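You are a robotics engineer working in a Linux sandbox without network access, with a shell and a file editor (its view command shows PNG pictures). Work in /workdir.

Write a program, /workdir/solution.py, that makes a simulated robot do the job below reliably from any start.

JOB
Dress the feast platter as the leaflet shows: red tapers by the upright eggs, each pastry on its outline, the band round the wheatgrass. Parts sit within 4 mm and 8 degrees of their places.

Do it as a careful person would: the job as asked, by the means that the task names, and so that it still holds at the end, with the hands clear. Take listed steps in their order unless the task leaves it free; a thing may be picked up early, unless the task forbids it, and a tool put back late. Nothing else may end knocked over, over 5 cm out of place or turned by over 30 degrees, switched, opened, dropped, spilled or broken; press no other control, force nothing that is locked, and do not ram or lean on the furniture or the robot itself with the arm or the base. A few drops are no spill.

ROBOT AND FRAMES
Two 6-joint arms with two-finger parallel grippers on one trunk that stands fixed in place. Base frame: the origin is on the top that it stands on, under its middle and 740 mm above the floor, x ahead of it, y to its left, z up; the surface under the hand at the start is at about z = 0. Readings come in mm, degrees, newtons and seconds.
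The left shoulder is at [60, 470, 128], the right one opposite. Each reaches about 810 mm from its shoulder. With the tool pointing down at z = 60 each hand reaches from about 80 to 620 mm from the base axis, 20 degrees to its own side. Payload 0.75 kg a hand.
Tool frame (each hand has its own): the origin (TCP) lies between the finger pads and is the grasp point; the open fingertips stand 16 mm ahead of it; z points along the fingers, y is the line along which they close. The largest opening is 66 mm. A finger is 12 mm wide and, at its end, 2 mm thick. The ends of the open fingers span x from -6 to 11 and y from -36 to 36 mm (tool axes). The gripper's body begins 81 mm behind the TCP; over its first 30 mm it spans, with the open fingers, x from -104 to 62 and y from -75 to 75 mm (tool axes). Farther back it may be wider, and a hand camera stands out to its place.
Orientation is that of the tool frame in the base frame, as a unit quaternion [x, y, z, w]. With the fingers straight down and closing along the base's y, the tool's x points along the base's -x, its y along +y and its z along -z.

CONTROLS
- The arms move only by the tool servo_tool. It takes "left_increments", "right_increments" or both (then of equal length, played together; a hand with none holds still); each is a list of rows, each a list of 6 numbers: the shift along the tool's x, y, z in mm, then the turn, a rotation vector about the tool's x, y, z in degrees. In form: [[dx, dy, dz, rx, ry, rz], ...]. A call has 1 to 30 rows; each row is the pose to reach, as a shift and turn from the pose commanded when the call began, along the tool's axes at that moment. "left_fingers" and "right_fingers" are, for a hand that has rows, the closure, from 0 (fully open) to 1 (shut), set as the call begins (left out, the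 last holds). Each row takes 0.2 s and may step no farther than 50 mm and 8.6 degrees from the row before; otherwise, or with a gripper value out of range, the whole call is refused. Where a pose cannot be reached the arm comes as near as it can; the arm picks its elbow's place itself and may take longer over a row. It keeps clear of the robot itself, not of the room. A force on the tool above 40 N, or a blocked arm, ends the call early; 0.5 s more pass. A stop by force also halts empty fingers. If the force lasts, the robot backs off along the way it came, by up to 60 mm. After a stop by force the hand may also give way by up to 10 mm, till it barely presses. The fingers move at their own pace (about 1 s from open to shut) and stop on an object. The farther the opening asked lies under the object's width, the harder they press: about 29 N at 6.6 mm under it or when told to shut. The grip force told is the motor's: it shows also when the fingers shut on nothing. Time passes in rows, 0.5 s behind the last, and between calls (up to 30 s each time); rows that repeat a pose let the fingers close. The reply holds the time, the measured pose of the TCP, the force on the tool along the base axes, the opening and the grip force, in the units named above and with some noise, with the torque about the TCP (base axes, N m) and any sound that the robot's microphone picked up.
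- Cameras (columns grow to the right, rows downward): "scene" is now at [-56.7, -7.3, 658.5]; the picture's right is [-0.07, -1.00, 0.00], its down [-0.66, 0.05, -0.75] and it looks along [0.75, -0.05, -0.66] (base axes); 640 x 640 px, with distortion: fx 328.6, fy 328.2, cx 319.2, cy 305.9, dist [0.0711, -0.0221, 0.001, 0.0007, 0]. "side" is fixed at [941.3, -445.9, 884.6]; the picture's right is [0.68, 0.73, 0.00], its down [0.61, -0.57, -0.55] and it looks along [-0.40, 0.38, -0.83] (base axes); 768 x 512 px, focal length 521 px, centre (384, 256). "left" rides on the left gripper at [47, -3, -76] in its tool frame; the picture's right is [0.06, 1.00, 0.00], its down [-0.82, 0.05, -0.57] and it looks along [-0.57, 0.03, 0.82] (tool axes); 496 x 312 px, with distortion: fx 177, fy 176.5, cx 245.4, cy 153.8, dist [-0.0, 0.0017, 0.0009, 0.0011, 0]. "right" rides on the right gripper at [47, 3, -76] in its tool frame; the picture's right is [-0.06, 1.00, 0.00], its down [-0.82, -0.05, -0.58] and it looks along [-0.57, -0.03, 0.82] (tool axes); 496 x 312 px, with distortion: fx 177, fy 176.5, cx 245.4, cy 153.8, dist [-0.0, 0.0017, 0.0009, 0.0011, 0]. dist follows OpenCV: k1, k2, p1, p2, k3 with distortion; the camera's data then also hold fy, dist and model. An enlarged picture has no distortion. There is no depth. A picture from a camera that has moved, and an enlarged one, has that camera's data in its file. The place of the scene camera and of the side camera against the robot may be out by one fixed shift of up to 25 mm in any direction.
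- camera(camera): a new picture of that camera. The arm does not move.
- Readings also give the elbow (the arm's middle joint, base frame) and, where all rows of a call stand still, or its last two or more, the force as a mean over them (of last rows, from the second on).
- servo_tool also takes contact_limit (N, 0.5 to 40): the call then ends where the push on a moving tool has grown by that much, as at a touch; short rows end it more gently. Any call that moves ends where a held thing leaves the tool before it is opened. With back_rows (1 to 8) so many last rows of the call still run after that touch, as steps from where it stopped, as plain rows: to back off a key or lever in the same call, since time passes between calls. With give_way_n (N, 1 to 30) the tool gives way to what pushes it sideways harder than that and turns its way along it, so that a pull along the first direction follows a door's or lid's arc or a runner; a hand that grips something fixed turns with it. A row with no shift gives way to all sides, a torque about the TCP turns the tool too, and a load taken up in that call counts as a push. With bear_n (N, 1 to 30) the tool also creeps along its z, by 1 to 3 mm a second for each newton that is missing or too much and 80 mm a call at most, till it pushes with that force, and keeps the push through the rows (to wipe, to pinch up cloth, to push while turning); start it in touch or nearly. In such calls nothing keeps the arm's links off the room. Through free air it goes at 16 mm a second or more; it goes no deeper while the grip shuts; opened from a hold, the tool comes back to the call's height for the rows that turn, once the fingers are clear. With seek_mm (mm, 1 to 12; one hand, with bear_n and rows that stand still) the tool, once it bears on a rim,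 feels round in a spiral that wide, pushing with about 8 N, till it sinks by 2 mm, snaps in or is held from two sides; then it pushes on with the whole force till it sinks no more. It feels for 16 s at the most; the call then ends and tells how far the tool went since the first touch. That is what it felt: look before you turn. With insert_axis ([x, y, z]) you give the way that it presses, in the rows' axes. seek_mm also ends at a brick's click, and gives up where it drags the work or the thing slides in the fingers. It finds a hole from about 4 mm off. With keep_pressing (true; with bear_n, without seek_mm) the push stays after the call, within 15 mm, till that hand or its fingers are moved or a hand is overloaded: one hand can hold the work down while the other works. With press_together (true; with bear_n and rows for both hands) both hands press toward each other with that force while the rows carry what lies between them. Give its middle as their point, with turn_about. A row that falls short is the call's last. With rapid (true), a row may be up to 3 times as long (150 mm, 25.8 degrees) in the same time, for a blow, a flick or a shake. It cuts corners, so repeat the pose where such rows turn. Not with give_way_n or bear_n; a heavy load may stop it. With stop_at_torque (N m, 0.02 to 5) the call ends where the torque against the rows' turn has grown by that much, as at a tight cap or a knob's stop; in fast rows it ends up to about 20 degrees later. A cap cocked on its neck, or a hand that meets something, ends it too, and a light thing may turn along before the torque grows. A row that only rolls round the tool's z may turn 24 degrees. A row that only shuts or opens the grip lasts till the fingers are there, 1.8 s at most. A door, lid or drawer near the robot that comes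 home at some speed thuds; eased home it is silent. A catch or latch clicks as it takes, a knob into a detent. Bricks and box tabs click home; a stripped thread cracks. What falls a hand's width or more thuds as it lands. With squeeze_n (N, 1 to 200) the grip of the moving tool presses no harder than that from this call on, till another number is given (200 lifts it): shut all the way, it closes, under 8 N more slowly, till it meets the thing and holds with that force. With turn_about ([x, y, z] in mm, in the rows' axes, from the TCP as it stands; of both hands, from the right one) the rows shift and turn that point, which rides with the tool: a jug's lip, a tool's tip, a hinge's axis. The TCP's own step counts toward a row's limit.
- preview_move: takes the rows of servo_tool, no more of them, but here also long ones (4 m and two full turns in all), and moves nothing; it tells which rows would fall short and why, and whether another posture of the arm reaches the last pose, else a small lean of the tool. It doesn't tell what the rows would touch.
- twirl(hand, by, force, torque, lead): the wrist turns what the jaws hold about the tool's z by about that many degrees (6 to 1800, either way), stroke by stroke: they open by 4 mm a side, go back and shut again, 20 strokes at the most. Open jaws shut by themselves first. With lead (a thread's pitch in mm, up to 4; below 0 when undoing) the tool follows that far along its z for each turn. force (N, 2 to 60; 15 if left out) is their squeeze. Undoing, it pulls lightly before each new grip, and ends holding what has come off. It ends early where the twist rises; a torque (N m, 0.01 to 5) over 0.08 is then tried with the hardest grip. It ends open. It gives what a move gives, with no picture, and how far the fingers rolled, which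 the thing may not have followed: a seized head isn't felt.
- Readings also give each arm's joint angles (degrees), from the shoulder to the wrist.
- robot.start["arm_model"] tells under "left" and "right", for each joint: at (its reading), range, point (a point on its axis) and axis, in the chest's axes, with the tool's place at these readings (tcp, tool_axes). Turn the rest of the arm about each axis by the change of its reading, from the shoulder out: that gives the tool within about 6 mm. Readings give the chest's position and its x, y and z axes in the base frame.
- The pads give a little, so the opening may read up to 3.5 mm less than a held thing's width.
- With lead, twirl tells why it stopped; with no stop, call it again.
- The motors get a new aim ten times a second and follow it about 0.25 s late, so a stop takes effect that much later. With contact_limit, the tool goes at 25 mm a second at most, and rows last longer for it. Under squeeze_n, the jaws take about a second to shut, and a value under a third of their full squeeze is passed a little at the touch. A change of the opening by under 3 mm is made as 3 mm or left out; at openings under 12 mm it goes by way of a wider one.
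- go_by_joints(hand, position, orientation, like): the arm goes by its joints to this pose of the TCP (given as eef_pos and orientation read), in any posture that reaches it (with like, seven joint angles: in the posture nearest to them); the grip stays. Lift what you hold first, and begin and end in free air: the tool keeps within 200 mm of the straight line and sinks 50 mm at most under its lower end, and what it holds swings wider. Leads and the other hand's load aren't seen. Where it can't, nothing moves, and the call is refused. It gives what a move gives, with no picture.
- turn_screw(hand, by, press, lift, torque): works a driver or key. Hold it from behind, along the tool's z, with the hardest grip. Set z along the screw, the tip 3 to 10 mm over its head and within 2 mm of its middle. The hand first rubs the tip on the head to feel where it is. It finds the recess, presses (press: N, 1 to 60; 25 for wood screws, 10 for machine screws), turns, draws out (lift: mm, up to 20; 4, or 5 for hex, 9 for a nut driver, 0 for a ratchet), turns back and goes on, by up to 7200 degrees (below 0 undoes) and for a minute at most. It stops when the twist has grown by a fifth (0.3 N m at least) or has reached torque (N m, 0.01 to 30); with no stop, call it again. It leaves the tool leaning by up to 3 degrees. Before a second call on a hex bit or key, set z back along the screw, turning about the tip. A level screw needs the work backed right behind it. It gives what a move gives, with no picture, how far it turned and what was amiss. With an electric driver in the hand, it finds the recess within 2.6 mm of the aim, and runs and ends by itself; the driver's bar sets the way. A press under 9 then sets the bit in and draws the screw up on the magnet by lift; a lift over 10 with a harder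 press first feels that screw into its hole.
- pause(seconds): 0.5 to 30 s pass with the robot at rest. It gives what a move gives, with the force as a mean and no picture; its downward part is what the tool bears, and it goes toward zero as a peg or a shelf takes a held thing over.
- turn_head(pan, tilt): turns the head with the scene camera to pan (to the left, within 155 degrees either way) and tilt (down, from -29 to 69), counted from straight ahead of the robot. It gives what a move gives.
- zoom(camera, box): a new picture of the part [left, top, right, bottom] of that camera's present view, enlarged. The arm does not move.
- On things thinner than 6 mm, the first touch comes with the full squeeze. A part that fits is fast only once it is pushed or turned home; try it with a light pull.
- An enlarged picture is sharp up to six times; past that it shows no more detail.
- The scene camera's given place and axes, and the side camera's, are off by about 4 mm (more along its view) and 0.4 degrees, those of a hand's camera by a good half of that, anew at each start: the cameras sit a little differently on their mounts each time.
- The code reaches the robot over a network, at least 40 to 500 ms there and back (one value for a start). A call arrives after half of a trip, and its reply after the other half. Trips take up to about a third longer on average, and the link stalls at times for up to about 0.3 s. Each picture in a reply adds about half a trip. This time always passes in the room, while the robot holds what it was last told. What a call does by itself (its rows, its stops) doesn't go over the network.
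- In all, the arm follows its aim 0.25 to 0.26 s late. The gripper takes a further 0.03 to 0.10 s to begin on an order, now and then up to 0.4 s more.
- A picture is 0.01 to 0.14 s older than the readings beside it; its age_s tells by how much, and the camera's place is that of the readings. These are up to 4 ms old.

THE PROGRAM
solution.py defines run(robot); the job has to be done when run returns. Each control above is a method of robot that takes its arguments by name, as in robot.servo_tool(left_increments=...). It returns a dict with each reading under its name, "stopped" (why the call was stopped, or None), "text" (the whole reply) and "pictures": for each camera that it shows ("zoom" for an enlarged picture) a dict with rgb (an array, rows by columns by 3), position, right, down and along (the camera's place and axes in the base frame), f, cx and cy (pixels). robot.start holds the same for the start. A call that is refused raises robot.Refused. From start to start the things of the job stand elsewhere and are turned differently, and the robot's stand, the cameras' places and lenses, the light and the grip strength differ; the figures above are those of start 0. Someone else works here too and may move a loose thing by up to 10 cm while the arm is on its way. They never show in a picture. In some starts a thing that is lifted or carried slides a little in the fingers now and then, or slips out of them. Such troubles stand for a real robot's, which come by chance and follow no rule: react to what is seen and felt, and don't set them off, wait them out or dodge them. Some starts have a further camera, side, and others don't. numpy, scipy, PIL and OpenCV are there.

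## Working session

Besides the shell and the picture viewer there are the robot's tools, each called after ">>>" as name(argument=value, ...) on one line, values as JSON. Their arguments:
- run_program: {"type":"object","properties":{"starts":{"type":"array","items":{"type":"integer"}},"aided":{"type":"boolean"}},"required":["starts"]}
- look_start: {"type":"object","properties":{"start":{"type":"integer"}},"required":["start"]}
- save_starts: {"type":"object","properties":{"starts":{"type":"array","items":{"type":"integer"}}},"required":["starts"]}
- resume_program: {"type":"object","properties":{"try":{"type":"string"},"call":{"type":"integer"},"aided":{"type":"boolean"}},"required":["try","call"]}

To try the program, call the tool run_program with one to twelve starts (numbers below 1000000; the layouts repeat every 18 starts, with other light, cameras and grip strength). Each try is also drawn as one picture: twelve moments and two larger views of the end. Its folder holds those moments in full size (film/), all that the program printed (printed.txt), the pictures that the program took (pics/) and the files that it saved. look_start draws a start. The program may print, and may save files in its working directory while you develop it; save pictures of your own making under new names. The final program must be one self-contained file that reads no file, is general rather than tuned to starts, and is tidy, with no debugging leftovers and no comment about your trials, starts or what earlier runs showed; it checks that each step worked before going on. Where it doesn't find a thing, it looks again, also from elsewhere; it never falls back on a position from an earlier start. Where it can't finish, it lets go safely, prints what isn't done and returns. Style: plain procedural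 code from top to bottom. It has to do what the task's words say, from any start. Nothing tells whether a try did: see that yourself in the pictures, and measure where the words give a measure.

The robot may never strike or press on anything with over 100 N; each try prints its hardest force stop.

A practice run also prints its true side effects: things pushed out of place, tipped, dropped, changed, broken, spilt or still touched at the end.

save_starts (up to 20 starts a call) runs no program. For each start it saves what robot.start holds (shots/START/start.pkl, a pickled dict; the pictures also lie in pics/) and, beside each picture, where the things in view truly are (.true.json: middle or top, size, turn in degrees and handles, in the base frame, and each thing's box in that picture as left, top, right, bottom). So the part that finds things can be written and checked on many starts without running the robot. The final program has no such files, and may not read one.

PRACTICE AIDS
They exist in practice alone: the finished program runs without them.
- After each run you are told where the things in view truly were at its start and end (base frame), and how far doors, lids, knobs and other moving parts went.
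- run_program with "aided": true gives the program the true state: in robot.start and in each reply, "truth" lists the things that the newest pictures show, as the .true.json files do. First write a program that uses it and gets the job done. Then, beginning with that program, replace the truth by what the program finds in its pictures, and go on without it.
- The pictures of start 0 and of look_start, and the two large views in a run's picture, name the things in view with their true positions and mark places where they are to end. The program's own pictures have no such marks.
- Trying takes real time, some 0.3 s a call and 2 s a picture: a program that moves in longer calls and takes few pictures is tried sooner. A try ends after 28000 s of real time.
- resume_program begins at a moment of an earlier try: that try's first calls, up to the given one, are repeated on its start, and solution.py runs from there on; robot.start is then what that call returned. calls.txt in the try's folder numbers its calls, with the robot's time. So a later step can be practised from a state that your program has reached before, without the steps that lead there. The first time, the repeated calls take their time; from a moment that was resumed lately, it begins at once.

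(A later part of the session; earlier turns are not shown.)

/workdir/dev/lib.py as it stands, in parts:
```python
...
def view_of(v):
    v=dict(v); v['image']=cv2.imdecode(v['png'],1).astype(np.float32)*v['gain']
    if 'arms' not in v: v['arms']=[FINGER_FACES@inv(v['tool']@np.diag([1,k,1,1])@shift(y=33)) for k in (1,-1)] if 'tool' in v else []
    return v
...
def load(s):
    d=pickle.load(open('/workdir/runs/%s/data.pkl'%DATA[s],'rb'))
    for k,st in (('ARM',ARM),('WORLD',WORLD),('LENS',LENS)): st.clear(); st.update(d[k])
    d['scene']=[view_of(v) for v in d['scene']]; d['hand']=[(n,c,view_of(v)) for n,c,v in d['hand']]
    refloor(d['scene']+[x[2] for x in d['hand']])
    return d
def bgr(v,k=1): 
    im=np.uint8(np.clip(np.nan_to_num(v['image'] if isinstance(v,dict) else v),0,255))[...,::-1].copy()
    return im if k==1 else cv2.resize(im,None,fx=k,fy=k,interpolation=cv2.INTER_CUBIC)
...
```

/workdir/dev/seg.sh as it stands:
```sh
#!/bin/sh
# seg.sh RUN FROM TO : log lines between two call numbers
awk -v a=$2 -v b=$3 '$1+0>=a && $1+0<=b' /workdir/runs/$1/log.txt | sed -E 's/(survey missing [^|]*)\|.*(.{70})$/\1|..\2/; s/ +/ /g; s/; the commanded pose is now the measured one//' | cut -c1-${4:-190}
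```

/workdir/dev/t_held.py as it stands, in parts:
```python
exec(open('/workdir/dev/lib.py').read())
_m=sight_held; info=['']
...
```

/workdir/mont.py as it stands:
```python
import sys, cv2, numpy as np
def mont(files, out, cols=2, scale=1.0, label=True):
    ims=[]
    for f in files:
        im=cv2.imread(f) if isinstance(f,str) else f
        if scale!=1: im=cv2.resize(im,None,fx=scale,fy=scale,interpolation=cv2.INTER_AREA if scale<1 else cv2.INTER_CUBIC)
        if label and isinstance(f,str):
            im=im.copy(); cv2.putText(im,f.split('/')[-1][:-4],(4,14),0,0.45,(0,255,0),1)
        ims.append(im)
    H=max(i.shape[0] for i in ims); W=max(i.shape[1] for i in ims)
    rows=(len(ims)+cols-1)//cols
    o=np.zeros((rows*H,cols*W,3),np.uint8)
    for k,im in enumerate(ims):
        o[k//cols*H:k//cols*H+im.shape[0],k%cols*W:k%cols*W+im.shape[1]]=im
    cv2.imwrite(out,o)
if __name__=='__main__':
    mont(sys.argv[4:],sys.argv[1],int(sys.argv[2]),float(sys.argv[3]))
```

```bash
cd /workdir && dev/seg.sh 016_start0 374 440 | grep -v -E "route|settle"; echo; dev/seg.sh 016_start11 498 560 | grep -v -E "route"
```

```text
 374/153 683s survey missing {} |.. red 0.6/1 yel 0.3/0 yel 0.2/0 yel 1.3/0 ban 0.2/0 egg 0.5/3 egg 0.2/1
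 374/153 683s ADVANCE ('egg',)
 374/153 683s plan egg [ 665.1 -355.7 26.1] ('lean 22 19 open 66 61 final 0', [[0.8, 0.3, 1.7, 2.5], [0.0, 0.0, 0.0, 0.0]])
 376/154 689s inspect True change [-0.7 -1.2 1.2 -1. 1.2 1.2] err [1.4 1.2 1.1] tilt 104/101
 376/154 689s plan egg [ 666.3 -357. 26.5] ('lean 22 19 open 66 61 final 0', [[0.5, 0.3, 1.7, 2.5], [0.0, 0.0, 0.0, 0.0]])
 383/154 701s fingers {'right': (0.0, 40.8, 5.7)}
 386/156 704s held r0.72/1.0 s0.84/0.7 gap 40.8 moved [-0.8 0.4 0.5] [-0.1 -0. -0.3] err [ 1.4 1. -0.1] tilt 104/101
 386/156 704s plan egg [ 667.3 -359.3 71.3] ('lean 22 19 open None 61 final 0', [[0.0, 0.3, 2.6, 2.0], [0.0, 0.0, 0.0, 0.0]])
 390/159 709s held r0.78/1.0 s0.59/0.5 gap 40.8 moved [ 0.4 -0.1 0.2] [ 0.1 -0.4 -0.1] err [ 2.3 -0.2 1.3] tilt 101/99
 398/160 718s held r0.73/1.0 gap 40.8 moved [-0. 0. -0.] [-0. -0. 0.] err [2.1 0.1 1.3] tilt 101/100
 398/160 718s lower 16 True [-0.8 -0.8 0. ] 0.4 deg
 402/161 722s held r0.66/1.0 gap 40.8 moved [ 0. -0. 0.] [-0. -0. -0.] err [2.6 0.3 0.6] tilt 101/100
 402/161 722s lower 3 True [-1.4 -0.7 -0.5] 0.2 deg
 403/161 724s fingers {'right': (61.0, 60.9, 0.1)}
 407/163 730s survey missing {} |.. red 0.6/1 yel 0.3/0 yel 0.2/0 yel 1.3/0 ban 0.2/0 egg 0.5/3 egg 0.2/1
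 407/163 730s ADVANCE ('egg',)
 407/163 730s plan egg [ 436.4 -531.8 25.8] ('lean 47 55 open 61 61 final 1', [[2.2, 2.5], [0.0, 0.0]])
 409/164 735s inspect True change [-0.2 -0.3 1.2 -0.5 0.3 17.2] err [ 2.2 -0.6 1. ] tilt 102/101
 409/164 735s plan egg [ 436.8 -533. 25.8] ('lean 42 60 open 61 61 final 1', [[1.5, 2.9], [0.0, 0.0]])
 413/164 743s fingers {'right': (0.0, 39.4, 6.9)}
 416/166 745s held SLID r0.51/1.0 s0.76/0.9 r0.76/1.0 r0.74/1.0 s0.83/0.9 gap 39.4 moved [-0.6 0.3 1.4] [ 0.4 -2. -0.3] err [ 2.2 -0.3 -0.4] tilt 101/101
 416/166 745s plan egg [ 436.5 -532.7 67.7] ('lean 43 58 open None 66 final 1', [[0.0, 3.5], [0.0, 0.0]])
 421/169 754s held r0.80/0.7 s0.73/0.7 gap 39.4 moved [-0.6 -0.2 -0.3] [ 0. -0.2 -0.2] err [ 0.5 0.9 -0.1] tilt 0/1
 424/170 758s held r0.81/0.5 gap 39.4 moved [-0. -0. -0.] [ 0. -0. 0.] err [ 1. 0.4 -0.2] tilt 1/0
 424/170 758s lower 16 True [ 0.4 -0.6 -0.1] 0.7 deg
 426/171 760s held r0.76/0.4 gap 39.4 moved [ 0. 0. -0.] [ 0. 0. -0.] err [0.9 0.2 0.9] tilt 0/1
 426/171 760s lower 3 True [ 0.2 -0. -0.1] 0.1 deg
 427/171 762s fingers {'right': (66.0, 65.6, 0.0)}
 432/174 770s survey missing {} |.. yel 0.3/0 yel 0.2/0 yel 1.3/0 ban 0.2/0 egg 0.5/3 egg 0.3/1 egg 0.2/1
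 432/174 770s ADVANCE ('pakhlava',)
 432/174 770s plan pakhlava [382.2 348.4 10.2] ('lean 8 8 open 53.2 53.2 final 1', [[0.5, 0.7], [0.0, 0.0]])
 434/175 775s inspect True change [-0.1 -0.2 0.2 -0.1 0.4 -0.1] err [-1.9 -0.6 -3.3] tilt 1/0
 434/175 775s plan pakhlava [382.3 348.6 10.4] ('lean 8 8 open 53.2 53.2 final 1', [[0.3, 0.7], [0.0, 0.0]])
 438/175 784s fingers {'left': (0.0, 33.7, 3.1)}

 498/180 919s survey missing {} |.. red 0.8/1 yel 0.8/1 yel 0.8/1 yel 0.6/1 ban 1.8/0 egg 0.4/2 egg 0.6/2
 498/180 919s ADVANCE ('egg',)
 498/180 919s plan egg [ 694.1 -215.1 26.2] ('lean 35 34 open 66 55 final 0', [[3.1, 1.2, 2.1, 3.2], [0.0, 0.0, 0.0, 0.0]])
 501/181 930s inspect True change [-0.9 -1.5 1.7 -2.8 1.5 -0.1] err [ 0. -0.4 1.1] tilt 104/101
 501/181 930s plan egg [ 695.7 -216.9 26.7] ('lean 34 34 open 66 55 final 0', [[2.1, 1.2, 2.1, 3.2], [0.0, 0.0, 0.0, 0.0]])
 503/181 934s settle [0.1 1. 1.6] n 0 F [2.8 1. 3.5]
 505/181 937s settle [-0.4 0.4 1.2] n 1 F [-2.7 -1. 2.1]
 506/181 941s fingers {'right': (0.0, 40.8, 5.3)}
 509/183 943s held r0.76/1.0 s0.91/0.3 gap 40.8 moved [-0.4 0.3 1. ] [ 0.1 -0. -0.3] err [ 0.1 0. -0.1] tilt 105/101
 509/183 943s plan egg [ 694.8 -215.8 66.7] ('lean 33 34 open None 61 final 0', [[0.0, 1.5, 2.2, 3.0], [0.0, 0.0, 0.0, 0.0]])
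 514/186 952s held r0.78/1.0 s0.40/0.6 r0.86/1.0 r0.86/1.0 s0.57/0.6 gap 40.8 moved [ 0.8 -0.6 -0.1] [ 0.1 -0.3 -0.4] err [-0.5 0. 0.9] tilt 102/98
 516/186 956s settle [-0.1 0.4 -1.3] n 1 F [ 0.4 0.6 -0.7]
 517/187 956s held r0.79/1.0 gap 40.8 moved [-0. 0. 0.] [-0. 0. 0.] err [-0.8 -0.2 0.8] tilt 101/98
 517/187 956s lower 16 True [-0.1 0.4 -1.3] 0.3 deg
 518/187 957s settle [-0.8 0.5 -0.9] n 0 F [ 2.8 -0.4 2.8]
 519/188 957s held r0.76/1.0 gap 40.8 moved [ 0. -0. -0.] [ 0. 0. -0.] err [-0.6 0. 1.2] tilt 101/98
 519/188 957s lower 3 True [-0.8 0.5 -0.9] 0.2 deg
 520/188 960s fingers {'right': (61.0, 60.8, 0.0)}
 524/190 965s survey missing {} |.. red 0.8/1 yel 0.8/1 yel 0.8/1 yel 0.6/1 ban 1.8/0 egg 0.4/2 egg 0.6/2
 524/190 965s ADVANCE ('egg',)
 524/190 965s plan egg [ 471.9 -542.8 25.4] ('lean 46 55 open 55 61 final 1', [[2.3, 2.5], [0.0, 0.0]])
 527/191 974s inspect True change [-0.1 -1.9 0.2 -3. 0.8 4.5] err [-0.9 -0.3 1.1] tilt 103/101
 527/191 974s plan egg [ 470.5 -541.5 26. ] ('lean 58 45 open 61 61 final 1', [[3.8, 1.7], [0.0, 0.0]])
 532/191 989s settle [0.2 0.8 0.1] n 2 F [-3. 3.5 -1. ]
 538/191 996s settle [-1.5 0.8 -2. ] n 5 F [-0.7 2.9 -4.2]
 539/191 1000s fingers {'right': (0.0, 39.5, 5.8)}
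 542/193 1002s held r0.67/1.0 s0.56/0.6 r0.74/1.0 r0.19/1.0 s0.64/0.6 gap 39.5 moved [ 0.3 -0.5 0.2] [-0.2 0.2 -0.5] err [-0.3 0.3 0.6] tilt 103/102
 542/193 1002s plan egg [ 471.1 -541.8 70.6] ('lean 58 45 open None 61 final 1', [[0.0, 3.2], [0.0, 0.0]])
 547/196 1011s held r0.68/0.7 s0.50/0.4 r0.70/0.7 r0.68/0.7 s0.69/0.5 gap 39.5 moved [0.8 0. 0.7] [0.1 0.2 0.2] err [-0.4 -0.5 0.8] tilt 0/1
 549/196 1016s settle [ 0.1 -0. -1.1] n 1 F [-1.2 -3.4 0.3]
 550/197 1016s held r0.70/0.6 gap 39.5 moved [-0. 0. -0.] [0. 0. 0.] err [-0.1 -0.5 -0.1] tilt 0/1
 550/197 1016s lower 16 True [ 0.1 -0. -1.1] 0.1 deg
 551/197 1017s settle [ 0.2 -0.5 -0.6] n 0 F [-0.7 -0.8 2.4]
 552/198 1017s held r0.89/0.5 gap 39.5 moved [ 0. 0. -0.] [0. 0. 0.] err [-0.9 0.2 0.3] tilt 0/1
 552/198 1017s lower 3 True [ 0.2 -0.5 -0.6] 0.2 deg
 553/198 1020s fingers {'right': (61.0, 61.4, 0.1)}
 558/201 1028s survey missing {} |.. yel 0.8/1 yel 0.8/1 yel 0.6/1 ban 1.8/0 egg 0.4/1 egg 0.4/2 egg 0.6/2
 558/201 1028s ADVANCE ('pakhlava',)
 558/201 1028s plan pakhlava [409.4 405.2 10.2] ('lean 8 8 open 53.2 53.2 final 1', [[0.3, 0.5], [0.0, 0.0]])
 560/202 1034s inspect True change [-0.1 0.2 0.4 0.4 -0.5 -0.3] err [-0.5 -0.4 -3.2] tilt 1/0
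 560/202 1034s plan pakhlava [409.4 405.4 10.5] ('lean 7 8 open 53.2 53.2 final 1', [[0.1, 0.5], [0.0, 0.0]])
```

```bash
cd /workdir && dev/seg.sh 016_start0 440 520 400| grep -v -E "route|settle|held|lower|fingers" | cut -c1-200; echo; dev/seg.sh 016_start11 560 775 | grep -v -E "route|settle|held|lower|fingers"
```

```text
 441/177 786s plan pakhlava [383.5 346.7 48.6] ('lean 8 9 open None 53.2 final 1', [[0.0, 2.6], [0.0, 0.0]])
 462/185 814s survey missing {} |.. yel 0.2/0 yel 1.3/0 ban 0.2/0 egg 0.5/3 egg 0.3/1 egg 0.2/1 pak 1.2/0
 462/185 814s ADVANCE ('pakhlava',)
 462/185 814s plan pakhlava [469.3 265.4 10.2] ('lean 16 16 open 53.2 53.2 final 1', [[0.6, 1.0], [0.0, 0.0]])
 464/186 820s inspect True change [ 0.5 -0. 0.2 0.3 -0.3 -0.3] 
 464/186 820s plan pakhlava [469.7 265.6 10.4] ('lean 15 16 open 53.2 53.2 final 1', [[0.2, 1.0], [0.0, 0.0]])
 471/188 830s plan pakhlava [469.4 266.6 43.3] ('lean 15 17 open None 53.2 final 1', [[0.0, 1.1], [0.0, 0.0]])
 489/196 853s survey missing {} |.. yel 1.3/0 ban 0.2/0 egg 0.5/3 egg 0.3/1 egg 0.2/1 pak 1.2/0 pak 1.0/0
 489/196 853s ADVANCE ('pakhlava',)
 498/198 885s platter moved [-0.8 0.4 0.2]
 498/198 885s stroke -50 got -48.4 centre [-0.5 -0.2] [(132, 28), (276, 28)]
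 507/200 909s platter moved [-0.7 0.1 0.3]
 507/200 909s stroke -52 got -48.9 centre [ 1.7 -2.7] [(132, 28), (284, 28)]
 516/207 919s survey missing {'egg': 1} |.. yel 0.8/1 yel 0.3/0 ban 0.2/0 egg 0.5/3 egg 0.6/4 pak 2.0/1 pak 1.6/3
 516/207 919s ADVANCE ('egg',)
 516/207 919s PRINT Trouble: no egg was found

 560/202 1034s inspect True change [-0.1 0.2 0.4 0.4 -0.5 -0.3] err [-0.5 -0.4 -3.2] tilt 1/0
 560/202 1034s plan pakhlava [409.4 405.4 10.5] ('lean 7 8 open 53.2 53.2 final 1', [[0.1, 0.5], [0.0, 0.0]])
 572/204 1050s plan pakhlava [406. 404.3 42. ] ('lean 7 8 open None 53.2 final 1', [[0.0, 1.2], [0.0, 0.0]])
 592/212 1077s survey missing {} |.. yel 0.8/1 yel 0.6/1 ban 1.8/0 egg 0.4/1 egg 0.4/2 egg 0.6/5 pak 0.6/0
 592/212 1077s ADVANCE ('pakhlava',)
 592/212 1077s plan pakhlava [514.7 281.3 10. ] ('lean 8 8 open 53.2 53.2 final 1', [[0.6, 0.7], [0.0, 0.0]])
 594/213 1086s inspect True change [0.3 0.4 0.1 0.5 0. 0.1] err [-0.4 0.1 -3.6] tilt 0/0
 594/213 1086s plan pakhlava [514.3 281.6 10.1] ('lean 8 8 open 53.2 53.2 final 1', [[0.2, 0.7], [0.0, 0.0]])
 606/215 1102s plan pakhlava [511.9 281.9 41.9] ('lean 8 8 open None 53.2 final 1', [[0.0, 1.2], [0.0, 0.0]])
 619/221 1123s survey missing {} |.. yel 0.6/1 ban 1.8/0 egg 0.4/1 egg 0.4/2 egg 0.6/5 pak 0.1/0 pak 0.6/0
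 619/221 1123s ADVANCE ('red taper', 'yellow taper')
 619/221 1123s plan red taper [476.3 18.5 5.1] ('lean 30 30 open 31 31 final 1', [[1.2, 0.9], [0.5, 0.5]])
 621/222 1130s inspect False change [ 0. 0. -0. -0. 0. -0.] err [-9.1 0.1 -1.2] tilt 1/0
 621/222 1130s PRINT Trouble: the red taper is no longer where it was
 628/225 1141s survey missing {} |.. yel 0.6/1 ban 1.8/0 egg 0.4/1 egg 0.4/2 egg 0.6/5 pak 0.1/0 pak 0.6/0
 628/225 1141s ADVANCE ('red taper', 'yellow taper')
 628/225 1141s plan red taper [476.3 18.5 5.1] ('lean 30 30 open 31 31 final 1', [[1.4, 1.5], [0.2, 0.2]])
 630/226 1150s inspect True change [-8.5 0. 0.1 0.1 -0.2 3.1] err [-0.4 0.5 -1.1] tilt 1/0
 634/229 1156s survey missing {} |.. yel 0.6/1 ban 1.8/0 egg 0.4/1 egg 0.4/2 egg 0.6/5 pak 0.1/0 pak 0.6/0
 634/229 1156s ADVANCE ('pakhlava',)
 646/231 1199s platter moved [ 0.1 -0.4 0.5]
 646/231 1199s stroke -70 got -67.2 centre [-6.7 -3.1] [(158, 0), (270, 0)]
 658/233 1230s platter moved [-0.5 0.6 0.4]
 658/233 1230s stroke -73 got -69.5 centre [1.3 0. ] [(155, 0), (267, 0)]
 664/236 1245s survey missing {} |.. yel 0.6/1 ban 0.2/0 egg 0.3/1 egg 0.4/2 egg 0.6/5 pak 1.0/2 pak 1.6/2
 664/236 1245s ADVANCE ('pakhlava',)
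 664/236 1245s plan pakhlava [521.6 376.1 10.1] ('lean 8 8 open 53.2 53.2 final 1', [[0.6, 0.4], [0.0, 0.0]])
 666/237 1253s inspect True change [-0.3 -0.1 0.1 -0.5 0.1 0.4] 
 666/237 1253s plan pakhlava [521.4 376.4 10.1] ('lean 8 8 open 53.2 53.2 final 1', [[0.3, 0.4], [0.0, 0.0]])
 673/239 1263s plan pakhlava [520.7 374.8 44.1] ('lean 8 9 open None 53.2 final 1', [[0.0, 3.4], [0.0, 0.0]])
 689/247 1289s survey missing {} |.. ban 0.2/0 egg 0.3/1 egg 0.4/2 egg 0.6/5 pak 1.0/2 pak 1.6/2 pak 0.4/0
 689/247 1289s ADVANCE ('pakhlava',)
 689/247 1289s plan pakhlava [409.3 255.4 10.2] ('lean 16 16 open 53.2 53.2 final 1', [[0.5, 0.5], [0.0, 0.0]])
 691/248 1295s inspect True change [-0. -0.2 0.2 -0.4 0.1 -0.2] err [-0.5 -0.1 -3.3] tilt 1/0
 691/248 1295s plan pakhlava [409.3 255.6 10.4] ('lean 15 16 open 53.2 53.2 final 1', [[0.2, 0.5], [0.0, 0.0]])
 699/250 1306s plan pakhlava [410.2 256.8 43.7] ('lean 15 16 open None 53.2 final 1', [[0.0, 0.9], [0.0, 0.0]])
 719/257 1334s survey missing {} |.. egg 0.3/1 egg 0.4/2 egg 0.6/5 pak 1.0/2 pak 1.6/2 pak 0.9/0 pak 0.4/0
 719/257 1334s ADVANCE ('pakhlava',)
 719/257 1334s plan pakhlava [409.6 330.2 10.2] ('lean 5 5 open 53.2 53.2 final 1', [[0.4, 0.7], [0.3, 0.3]])
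 721/258 1340s inspect True change [-0.1 0.2 0.3 0.5 -0.6 -0.2] err [-0.5 -0.3 -3.2] tilt 1/0
 721/258 1340s plan pakhlava [409.5 330.4 10.5] ('lean 5 5 open 53.2 53.2 final 1', [[0.1, 0.7], [0.3, 0.3]])
 731/260 1354s plan pakhlava [409.5 331.3 45.1] ('lean 5 5 open None 47.2 final 1', [[0.0, 1.4], [0.0, 0.0]])
 751/267 1386s survey missing {} |.. egg 0.4/2 egg 0.6/5 pak 1.0/2 pak 0.6/1 pak 1.6/2 pak 0.9/0 pak 0.4/0
 751/267 1386s ADVANCE ('pakhlava',)
 763/269 1419s platter moved [-0.9 -0.8 0.1]
 763/269 1419s stroke -60 got -56.6 centre [ 2. -1.7] [(141, 28), (261, 0)]
 772/276 1430s survey missing {'egg': 1} |.. egg 0.3/1 egg 0.5/3 pak 1.4/3 pak 0.6/1 pak 1.6/2 pak 0.9/0 pak 0.4/0
 772/276 1430s ADVANCE ('egg',)
 772/276 1430s PRINT Trouble: no egg was found
```

```bash
cd /workdir && ls runs/016_start0 | grep -E "rec0(48|49|50|51)"; ls runs/016_start11 | grep -E "rec07[5-7]"; sed -n '60,80p' dev/lib.py; cat > dev/recs.py <<'E'
# recs.py OUT cols rec.pkl[:k] ... : montage of the recorded views
exec(open('/workdir/dev/lib.py').read())
ims=[]
for p in sys.argv[3:]:
    p,_,k=p.partition(':'); r=pickle.load(open(p,'rb'))
    for v in ([r['views'][int(k)]] if k else r['views']):
        im=bgr(view_of(v)); im=cv2.resize(im,(480,int(480*im.shape[0]/im.shape[1])),interpolation=cv2.INTER_AREA); im=np.pad(im,((0,480-im.shape[0]),(0,0),(0,0)))
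        cv2.putText(im,os.path.basename(p)[3:-4],(4,14),0,.5,(0,255,255),1); ims.append(im)
c=int(sys.argv[2]); ims+=[0*ims[0]]*(-len(ims)%c)
cv2.imwrite(sys.argv[1],np.vstack([np.hstack(ims[i:i+c]) for i in range(0,len(ims),c)]))
E
python3 dev/recs.py /tmp/a.png 3 $(ls runs/016_start0/rec0{48,49,50,51}*find_platter.pkl | tail -n +2 | head -6)
```

```text
rec0480_has_slid.pkl
rec0482_has_slid.pkl
rec0486_find_platter.pkl
rec0486_survey.pkl
rec0491_find_platter.pkl
rec0497_find_platter.pkl
rec0500_find_platter.pkl
rec0506_find_platter.pkl
rec0509_find_platter.pkl
rec0509_survey.pkl
rec0518_find_platter.pkl
rec0518_survey.pkl
rec0753_find_platter.pkl
rec0762_find_platter.pkl
rec0765_find_platter.pkl
rec0765_survey.pkl
rec0774_find_platter.pkl
rec0774_survey.pkl
    for t in WORLD['things']:
        if 'view' in t: t['view']=view_of(t['view'])
    for h in HANDS:
        if ARM[h]['held'] is not None: ARM[h]['held']=WORLD['things'][ARM[h]['held']]
    r['args']=[WORLD['things'][a[1]] if isinstance(a,tuple) else a for a in d['args']]; r['off']=d['off']
    r['views']=[view_of(v) for v in r['views']]; refloor(r['views'])
    def look(robot,camera,points=None):
        c=[v for v in r['views'] if v['camera']==camera]
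        if points is None or len(c)==1: return c[0]
        m=np.mean(points,0); return min(c,key=lambda v:norm(project(v,m)-np.array(v['image'].shape[1::-1])/2))
    return r
def truth_of(r,thing):
    c=[t for t in r['truth'] or [] if NAME.get(t['name'])==thing['kind']]; m=middle_of(thing['kind'],thing['pose'])
    return min(c,key=lambda t:norm(np.array(t['centre'])+r['off']-m)) if c else None
```

View /tmp/a.png

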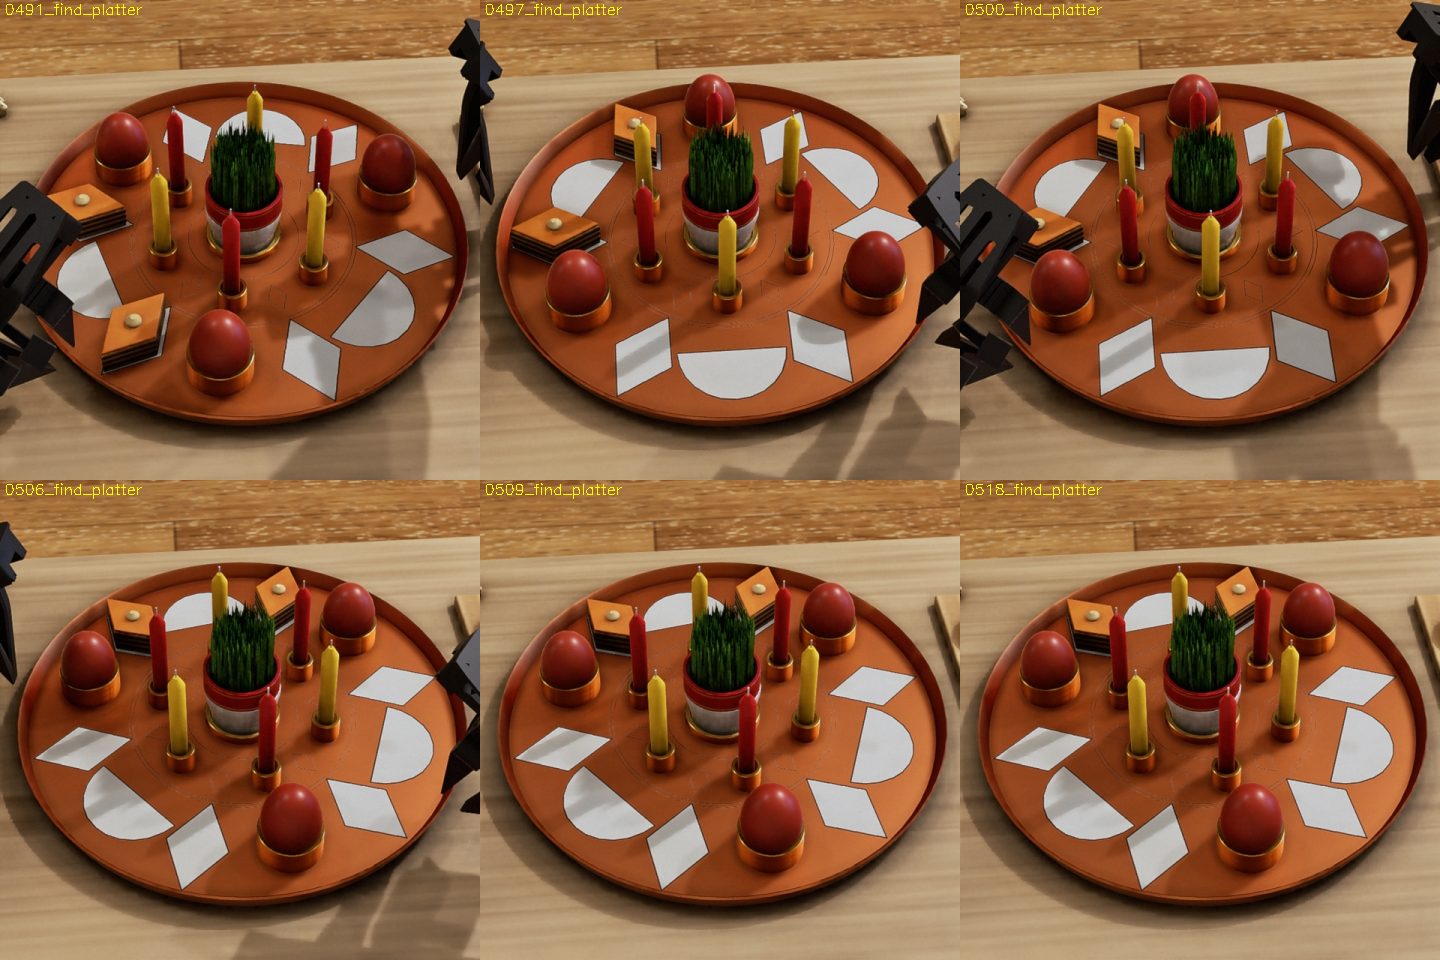

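```bash
cd /workdir && dev/seg.sh 016_start0 595 1079 400| grep -E "egg|PRINT|stroke" | grep -v survey | cut -c1-170 | head -40; echo; dev/seg.sh 016_start11 840 1128 | grep -E "egg|PRINT|stroke" | grep -v survey | cut -c1-170 | head -30
```

```text
 708/332 1193s stroke -60 got -58.9 centre [-2.2 3.2] [(147, 14), (283, 14)]
 720/334 1219s stroke -61 got -55.8 centre [ 2.3 -11. ] [(144, 14), (272, 28)]
 728/340 1230s plan egg [ 632.4 -151.2 36.5] ('lean 18 11 open 61 61 final 1', [[4.4, 0.1], [0.0, 0.0]])
 733/341 1245s PRINT Trouble: the egg is no longer where it was
 740/344 1255s plan egg [ 632.4 -151.3 36.5] ('lean 18 11 open 61 61 final 1', [[4.6, 0.3], [0.0, 0.0]])
 742/345 1263s PRINT Trouble: the egg is no longer where it was
 749/348 1273s plan egg [ 632.4 -151.3 36.5] ('lean 18 11 open 61 61 final 1', [[4.8, 0.1], [0.0, 0.0]])
 751/349 1280s PRINT Trouble: the egg is no longer where it was
 781/362 1326s plan egg [ 632.4 -151.2 36.5] ('lean 18 11 open 61 61 final 1', [[4.4, 0.1], [0.0, 0.0]])
 783/363 1334s PRINT Trouble: the egg is no longer where it was
 790/366 1344s plan egg [ 632.4 -151.2 36.5] ('lean 22 20 open 61 61 final 1', [[3.9, 0.5], [0.6, 0.6]])
 792/367 1352s PRINT Trouble: the egg is no longer where it was
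 799/370 1362s plan egg [ 632.4 -151.2 36.5] ('lean 41 19 open 66 66 final 1', [[3.9, 0.5], [1.2, 1.2]])
 885/403 1515s stroke 57 got 54.0 centre [-1.2 12. ] [(88, 14), (216, 0)]
 889/404 1531s stroke 58 got 0.0 centre [ 4.4 -1.7] [(86, 14), (230, 28)]
 900/406 1549s stroke 58 got 55.8 centre [-3.9 2.2] [(85, 14), (229, 28)]
 911/408 1574s stroke 60 got 57.6 centre [1.2 1.6] [(85, 14), (229, 28)]
 919/414 1586s plan egg [ 440. -159.1 36. ] ('lean 11 9 open 61 61 final 1', [[0.4, 0.1], [0.0, 0.0]])
 921/415 1597s plan egg [ 440.3 -163.4 35.1] ('lean 3 1 open 61 61 final 1', [[0.1, 0.0], [0.0, 0.0]])
 929/417 1609s plan egg [ 442. -162.4 79.9] ('lean 3 2 open None 61 final 1', [[0.0, 0.2], [0.0, 0.0]])
 933/420 1615s plan egg [ 547.4 -564.5 74.4] ('lean 2 7 open None 61 final 1', [[0.0, 0.1], [0.0, 0.0]])
 945/425 1626s plan egg [ 546.1 -562.8 30. ] ('lean 8 7 open None 61 final 1', [[0.0, 0.0], [0.0, 0.0]])
 999/446 1717s PRINT Trouble: no way was found to move the shekerbura
1000/446 1719s PRINT Trouble: no way was found to move the shekerbura
1076/471 1851s stroke 57 got 53.0 centre [ 3. -0.7] [(79, 28), (231, 28)]
1079/472 1862s PRINT Not done: a egg is not in its place.

 957/391 1707s stroke 60 got 58.6 centre [-5.2 0.1] [(85, 14), (205, 0)]
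 967/393 1732s stroke 61 got 58.8 centre [2.8 2.9] [(87, 14), (223, 28)]
 971/395 1744s plan egg [456.5 -75.7 30.4] ('lean 15 1 open 66 61 final 1', [[1.5, 0.0], [0.0, 0.0]])
 973/396 1752s plan egg [452. -90.7 38.5] ('lean 5 9 open 61 61 final 1', [[1.0, 0.1], [0.0, 0.0]])
 980/398 1766s plan egg [453. -87.7 86. ] ('lean 5 6 open None 61 final 1', [[0.0, 0.3], [0.0, 0.0]])
 992/403 1782s plan egg [ 546.7 -561.6 31.9] ('lean 6 5 open None 61 final 1', [[0.0, 0.0], [0.0, 0.0]])
1024/413 1825s PRINT Trouble: no way was found to move the shekerbura
1025/413 1828s PRINT Trouble: no way was found to move the shekerbura
1108/454 1974s stroke 70 got 66.4 centre [ 0.5 -2.2] [(82, 14), (202, 0)]
1118/456 2000s stroke 73 got 69.4 centre [ 1.1 -0.2] [(92, 0), (188, 0)]
1128/463 2014s PRINT Not done: a egg is not in its place.
```

```bash
cd /workdir && dev/seg.sh 016_start6 150 760 | grep -E "PRINT|stroke|survey|plan|inspect" | awk '!/open None/' | sed -E 's/open.*final/f/' | cut -c1-150 | tail -n +16 | head -90
```

```text
 287/125 556s survey missing {} | pot 3.2/4 red 0.8/1 red 0.5/1 yel 0.6/1 yel 0.8/0 ban 1.1/0
 287/125 556s plan yellow taper [ 569.3 -568.6 0. ] ('lean 30 30 f 1', [[1.2, 1.8], [0.5, 0.5]])
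 289/126 564s inspect True change [ 0.9 -0.8 -0.1 0.3 0.1 -8.4] err [ 1.7 0.8 -1.4] tilt 0/0
 289/126 564s plan yellow taper [ 570.1 -569.5 -0.1] ('lean 30 30 f 1', [[1.0, 1.8], [0.5, 0.5]])
 311/135 604s survey missing {} |.. pot 3.2/4 red 0.8/1 red 0.5/1 yel 0.6/1 yel 0.8/0 yel 0.8/0 ban 1.1/0
 323/137 636s stroke -40 got -37.3 centre [-1.2 -3.2] [(138, 28), (282, 28)]
 327/139 647s survey missing {} |.. pot 2.2/3 red 0.8/1 red 0.5/1 yel 0.6/1 yel 0.8/0 yel 0.8/0 ban 1.1/0
 327/139 647s plan red taper [ 445.6 -349.8 10. ] ('lean 30 30 f 1', [[1.0, 0.9], [0.5, 0.5]])
 329/140 652s inspect True change [-0.6 0. 0. -0. 0.1 0.5] err [ 1.6 -0.4 -1.2] tilt 0/0
 329/140 652s plan red taper [ 445.1 -349.7 10. ] ('lean 30 30 f 1', [[0.8, 0.9], [0.5, 0.5]])
 355/150 694s survey missing {} |.. red 0.2/0 red 0.8/1 red 0.5/1 yel 0.6/1 yel 0.6/1 yel 0.8/0 ban 1.1/0
 355/150 694s plan egg [ 607.5 -348.8 13.3] ('lean 1 0 f 1', [[0.4, 0.0], [0.0, 0.0]])
 357/151 701s inspect True change [-1. 0.4 0. 1.3 1.1 -1.7] err [1.3 0.2 0.2] tilt 2/0
 357/151 701s plan egg [ 606.5 -348.3 13.3] ('lean 2 0 f 1', [[0.0, 0.0], [0.0, 0.0]])
 379/161 736s survey missing {} |.. red 0.8/1 red 0.5/1 yel 0.6/1 yel 0.6/1 yel 0.8/0 ban 1.1/0 egg 0.1/0
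 389/163 768s stroke 53 got 50.7 centre [1.4 6.3] [(93, 14), (237, 28)]
 400/165 795s stroke 55 got 52.8 centre [-1. -0.1] [(95, 0), (231, 28)]
 409/167 820s stroke 56 got 54.5 centre [-0.6 1.5] [(84, 14), (228, 28)]
 414/170 832s survey missing {} |.. red 0.8/1 red 0.4/1 yel 0.6/1 yel 0.6/1 yel 0.8/0 ban 1.1/0 egg 0.6/2
 414/170 832s plan egg [ 704. -416. 0.] ('lean 20 20 f 1', [[0.7, 0.3], [0.0, 0.0]])
 416/171 838s inspect True change [-0.5 0.5 0.1 0.3 -0.3 -2.9] err [0.8 0.6 0. ] tilt 1/0
 416/171 838s plan egg [ 703.5 -415.5 0.1] ('lean 20 20 f 1', [[0.4, 0.3], [0.0, 0.0]])
 438/180 876s survey missing {} |.. red 0.4/1 yel 0.6/1 yel 0.6/1 yel 0.8/0 ban 1.1/0 egg 0.6/2 egg 0.4/2
 438/180 876s plan egg [ 700.5 -314.9 0. ] ('lean 20 20 f 1', [[1.0, 0.5], [0.0, 0.0]])
 440/181 883s inspect True change [-0.4 0.4 0.1 0.1 0.1 -2. ] err [0.7 0.7 0. ] tilt 0/0
 440/181 883s plan egg [ 700.1 -314.5 0.1] ('lean 20 20 f 1', [[0.7, 0.5], [0.0, 0.0]])
 469/191 933s survey missing {} |.. yel 0.6/1 yel 0.6/1 yel 0.8/0 ban 1.1/0 egg 0.5/2 egg 0.6/2 egg 0.4/2
 469/191 933s plan pakhlava [502.5 365.2 10.2] ('lean 8 8 f 1', [[0.6, 0.3], [0.0, 0.0]])
 471/192 940s inspect True change [ 0. 0.3 0.2 -0.2 -0.3 0.1] 
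 471/192 940s plan pakhlava [502.6 365.5 10.4] ('lean 7 8 f 1', [[0.3, 0.3], [0.0, 0.0]])
 495/202 979s survey missing {} |.. yel 0.6/1 yel 0.8/0 ban 1.1/0 egg 0.5/2 egg 0.6/2 egg 0.4/2 pak 1.1/0
 495/202 979s plan pakhlava [405.5 365.1 10.2] ('lean 33 32 f 1', [[2.3, 1.9], [0.7, 0.7]])
 497/203 987s inspect True change [-0.3 -0.2 0.7 1.1 -1. -0.4] err [-1.5 -1.1 -2.9] tilt 2/0
 497/203 987s plan pakhlava [405.2 364.8 10.8] ('lean 34 32 f 1', [[1.7, 1.9], [0.7, 0.7]])
 509/206 1014s PRINT Trouble: the pakhlava is not in the hand
 518/209 1029s survey missing {} |.. yel 0.6/1 yel 0.8/0 ban 1.1/0 egg 0.5/2 egg 0.6/2 egg 0.4/2 pak 1.1/0
 518/209 1029s plan pakhlava [405.7 290.1 10.1] ('lean 32 32 f 1', [[1.1, 1.6], [1.7, 1.7]])
 520/210 1035s inspect True change [ 0.2 0.3 0.2 0.1 -0.2 -0.1] err [-0.7 -0.4 -3.4] tilt 1/0
 520/210 1035s plan pakhlava [405.8 290.4 10.3] ('lean 32 32 f 1', [[0.9, 1.6], [1.7, 1.7]])
 543/220 1068s survey missing {} |.. yel 0.6/1 yel 0.8/0 ban 1.1/0 egg 0.5/2 egg 0.6/2 egg 0.4/2 pak 1.1/0
 543/220 1068s plan pakhlava [420.2 270.6 10.1] ('lean 32 32 f 1', [[1.2, 1.2], [0.7, 0.7]])
 545/221 1076s inspect True change [-0. -0.1 0.1 0.3 -0. -0.1] err [-0.4 -0.3 -3.5] tilt 0/0
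 545/221 1076s plan pakhlava [420.1 270.5 10.2] ('lean 32 32 f 1', [[0.9, 1.2], [0.7, 0.7]])
 566/231 1105s survey missing {} |.. yel 0.6/1 yel 0.8/0 ban 1.1/0 egg 0.5/2 egg 0.6/2 egg 0.4/2 pak 1.1/0
 566/231 1105s plan pakhlava [419.6 271. 10.1] ('lean 32 32 f 1', [[1.2, 1.2], [0.7, 0.7]])
 568/232 1112s inspect True change [-0.4 -0.2 0.1 0.1 0.1 0.3] err [-0.3 -0.9 -3.6] tilt 0/0
 568/232 1112s plan pakhlava [419.1 270.8 10.2] ('lean 32 32 f 1', [[0.9, 1.2], [0.7, 0.7]])
 589/242 1141s survey missing {} |.. yel 0.6/1 yel 0.8/0 ban 1.1/0 egg 0.5/2 egg 0.6/2 egg 0.4/2 pak 1.1/0
 589/242 1141s plan pakhlava [421.1 270.3 10.1] ('lean 32 32 f 1', [[1.2, 1.2], [0.7, 0.7]])
 591/243 1148s inspect True change [-0.3 -0.4 0.1 0.2 -0.1 0.2] err [-0.6 -0.8 -3.6] tilt 0/0
 591/243 1148s plan pakhlava [420.8 269.9 10.2] ('lean 32 32 f 1', [[0.9, 1.2], [0.7, 0.7]])
 614/253 1180s survey missing {} |.. yel 0.6/1 yel 0.8/0 ban 1.1/0 egg 0.5/2 egg 0.6/2 egg 0.4/2 pak 1.1/0
 614/253 1180s plan pakhlava [420.1 270.4 10.1] ('lean 32 32 f 1', [[1.2, 1.2], [0.7, 0.7]])
 616/254 1186s inspect True change [-0.2 -0.3 0.1 0.1 0. 0.2] err [-0.5 -0.6 -3.6] tilt 0/0
 616/254 1186s plan pakhlava [419.9 270.1 10.2] ('lean 32 32 f 1', [[0.9, 1.2], [0.7, 0.7]])
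 638/264 1217s survey missing {} |.. yel 0.6/1 yel 0.8/0 ban 1.1/0 egg 0.5/2 egg 0.6/2 egg 0.4/2 pak 1.1/0
 638/264 1217s plan pakhlava [420.1 270.4 10.1] ('lean 33 32 f 1', [[1.2, 1.2], [0.7, 0.7]])
 640/265 1223s inspect True change [-0.4 0.1 0.1 0.1 0.1 0.2] err [-0.7 -0.2 -3.5] tilt 0/0
 640/265 1223s plan pakhlava [419.7 270.5 10.2] ('lean 32 32 f 1', [[0.9, 1.2], [0.7, 0.7]])
 661/275 1252s survey missing {} |.. yel 0.6/1 yel 0.8/0 ban 1.1/0 egg 0.5/2 egg 0.6/2 egg 0.4/2 pak 1.1/0
 661/275 1252s plan pakhlava [420.5 270.3 10.1] ('lean 32 32 f 1', [[1.2, 1.2], [0.7, 0.7]])
 663/276 1259s inspect True change [-0.5 -0.6 0.1 0. 0.1 0.4] err [-0.4 -1. -3.6] tilt 0/0
 663/276 1259s plan pakhlava [420. 269.7 10.2] ('lean 32 32 f 1', [[0.9, 1.2], [0.7, 0.7]])
 684/286 1288s survey missing {} |.. yel 0.6/1 yel 0.8/0 ban 1.1/0 egg 0.5/2 egg 0.6/2 egg 0.4/2 pak 1.1/0
 684/286 1288s plan pakhlava [420.2 270.4 10.1] ('lean 32 32 f 1', [[1.2, 1.2], [0.7, 0.7]])
 686/287 1295s inspect True change [-0.2 -0.1 0.2 0.2 -0.2 -0.1] err [-0.5 -0.5 -3.5] tilt 0/0
 686/287 1295s plan pakhlava [420. 270.2 10.3] ('lean 32 32 f 1', [[0.9, 1.2], [0.7, 0.7]])
 709/297 1327s survey missing {} |.. yel 0.6/1 yel 0.8/0 ban 1.1/0 egg 0.5/2 egg 0.6/2 egg 0.4/2 pak 1.1/0
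 709/297 1327s plan pakhlava [419.2 269.5 10.2] ('lean 32 32 f 1', [[1.1, 1.2], [0.7, 0.7]])
 711/298 1334s inspect True change [0.1 0.4 0. 0.3 0.1 0.1] err [-0.1 0.1 -3.5] tilt 1/0
 711/298 1334s plan pakhlava [419.4 269.9 10.3] ('lean 32 32 f 1', [[0.8, 1.2], [0.7, 0.7]])
 732/308 1363s survey missing {} |.. yel 0.6/1 yel 0.8/0 ban 1.1/0 egg 0.5/2 egg 0.6/2 egg 0.4/2 pak 1.1/0
 732/308 1363s plan pakhlava [420. 270.1 10.1] ('lean 32 32 f 1', [[1.2, 1.2], [0.7, 0.7]])
 734/309 1370s inspect True change [-0.8 0.1 0.1 0.2 -0.2 0.3] err [-0.4 -0.5 -3.5] tilt 0/0
 734/309 1370s plan pakhlava [419.1 270.2 10.3] ('lean 32 32 f 1', [[0.9, 1.2], [0.7, 0.7]])
 755/319 1398s survey missing {} |.. yel 0.6/1 yel 0.8/0 ban 1.1/0 egg 0.5/2 egg 0.6/2 egg 0.4/2 pak 1.1/0
 755/319 1398s plan pakhlava [420.4 270.4 10.1] ('lean 32 32 f 1', [[1.2, 1.2], [0.7, 0.7]])
 757/320 1405s inspect True change [-0.4 -0.1 0.1 0.1 -0.2 0.8] err [-0.5 -0.5 -3.5] tilt 0/0
 757/320 1405s plan pakhlava [420. 270.3 10.2] ('lean 32 32 f 1', [[0.9, 1.2], [0.7, 0.7]])
```

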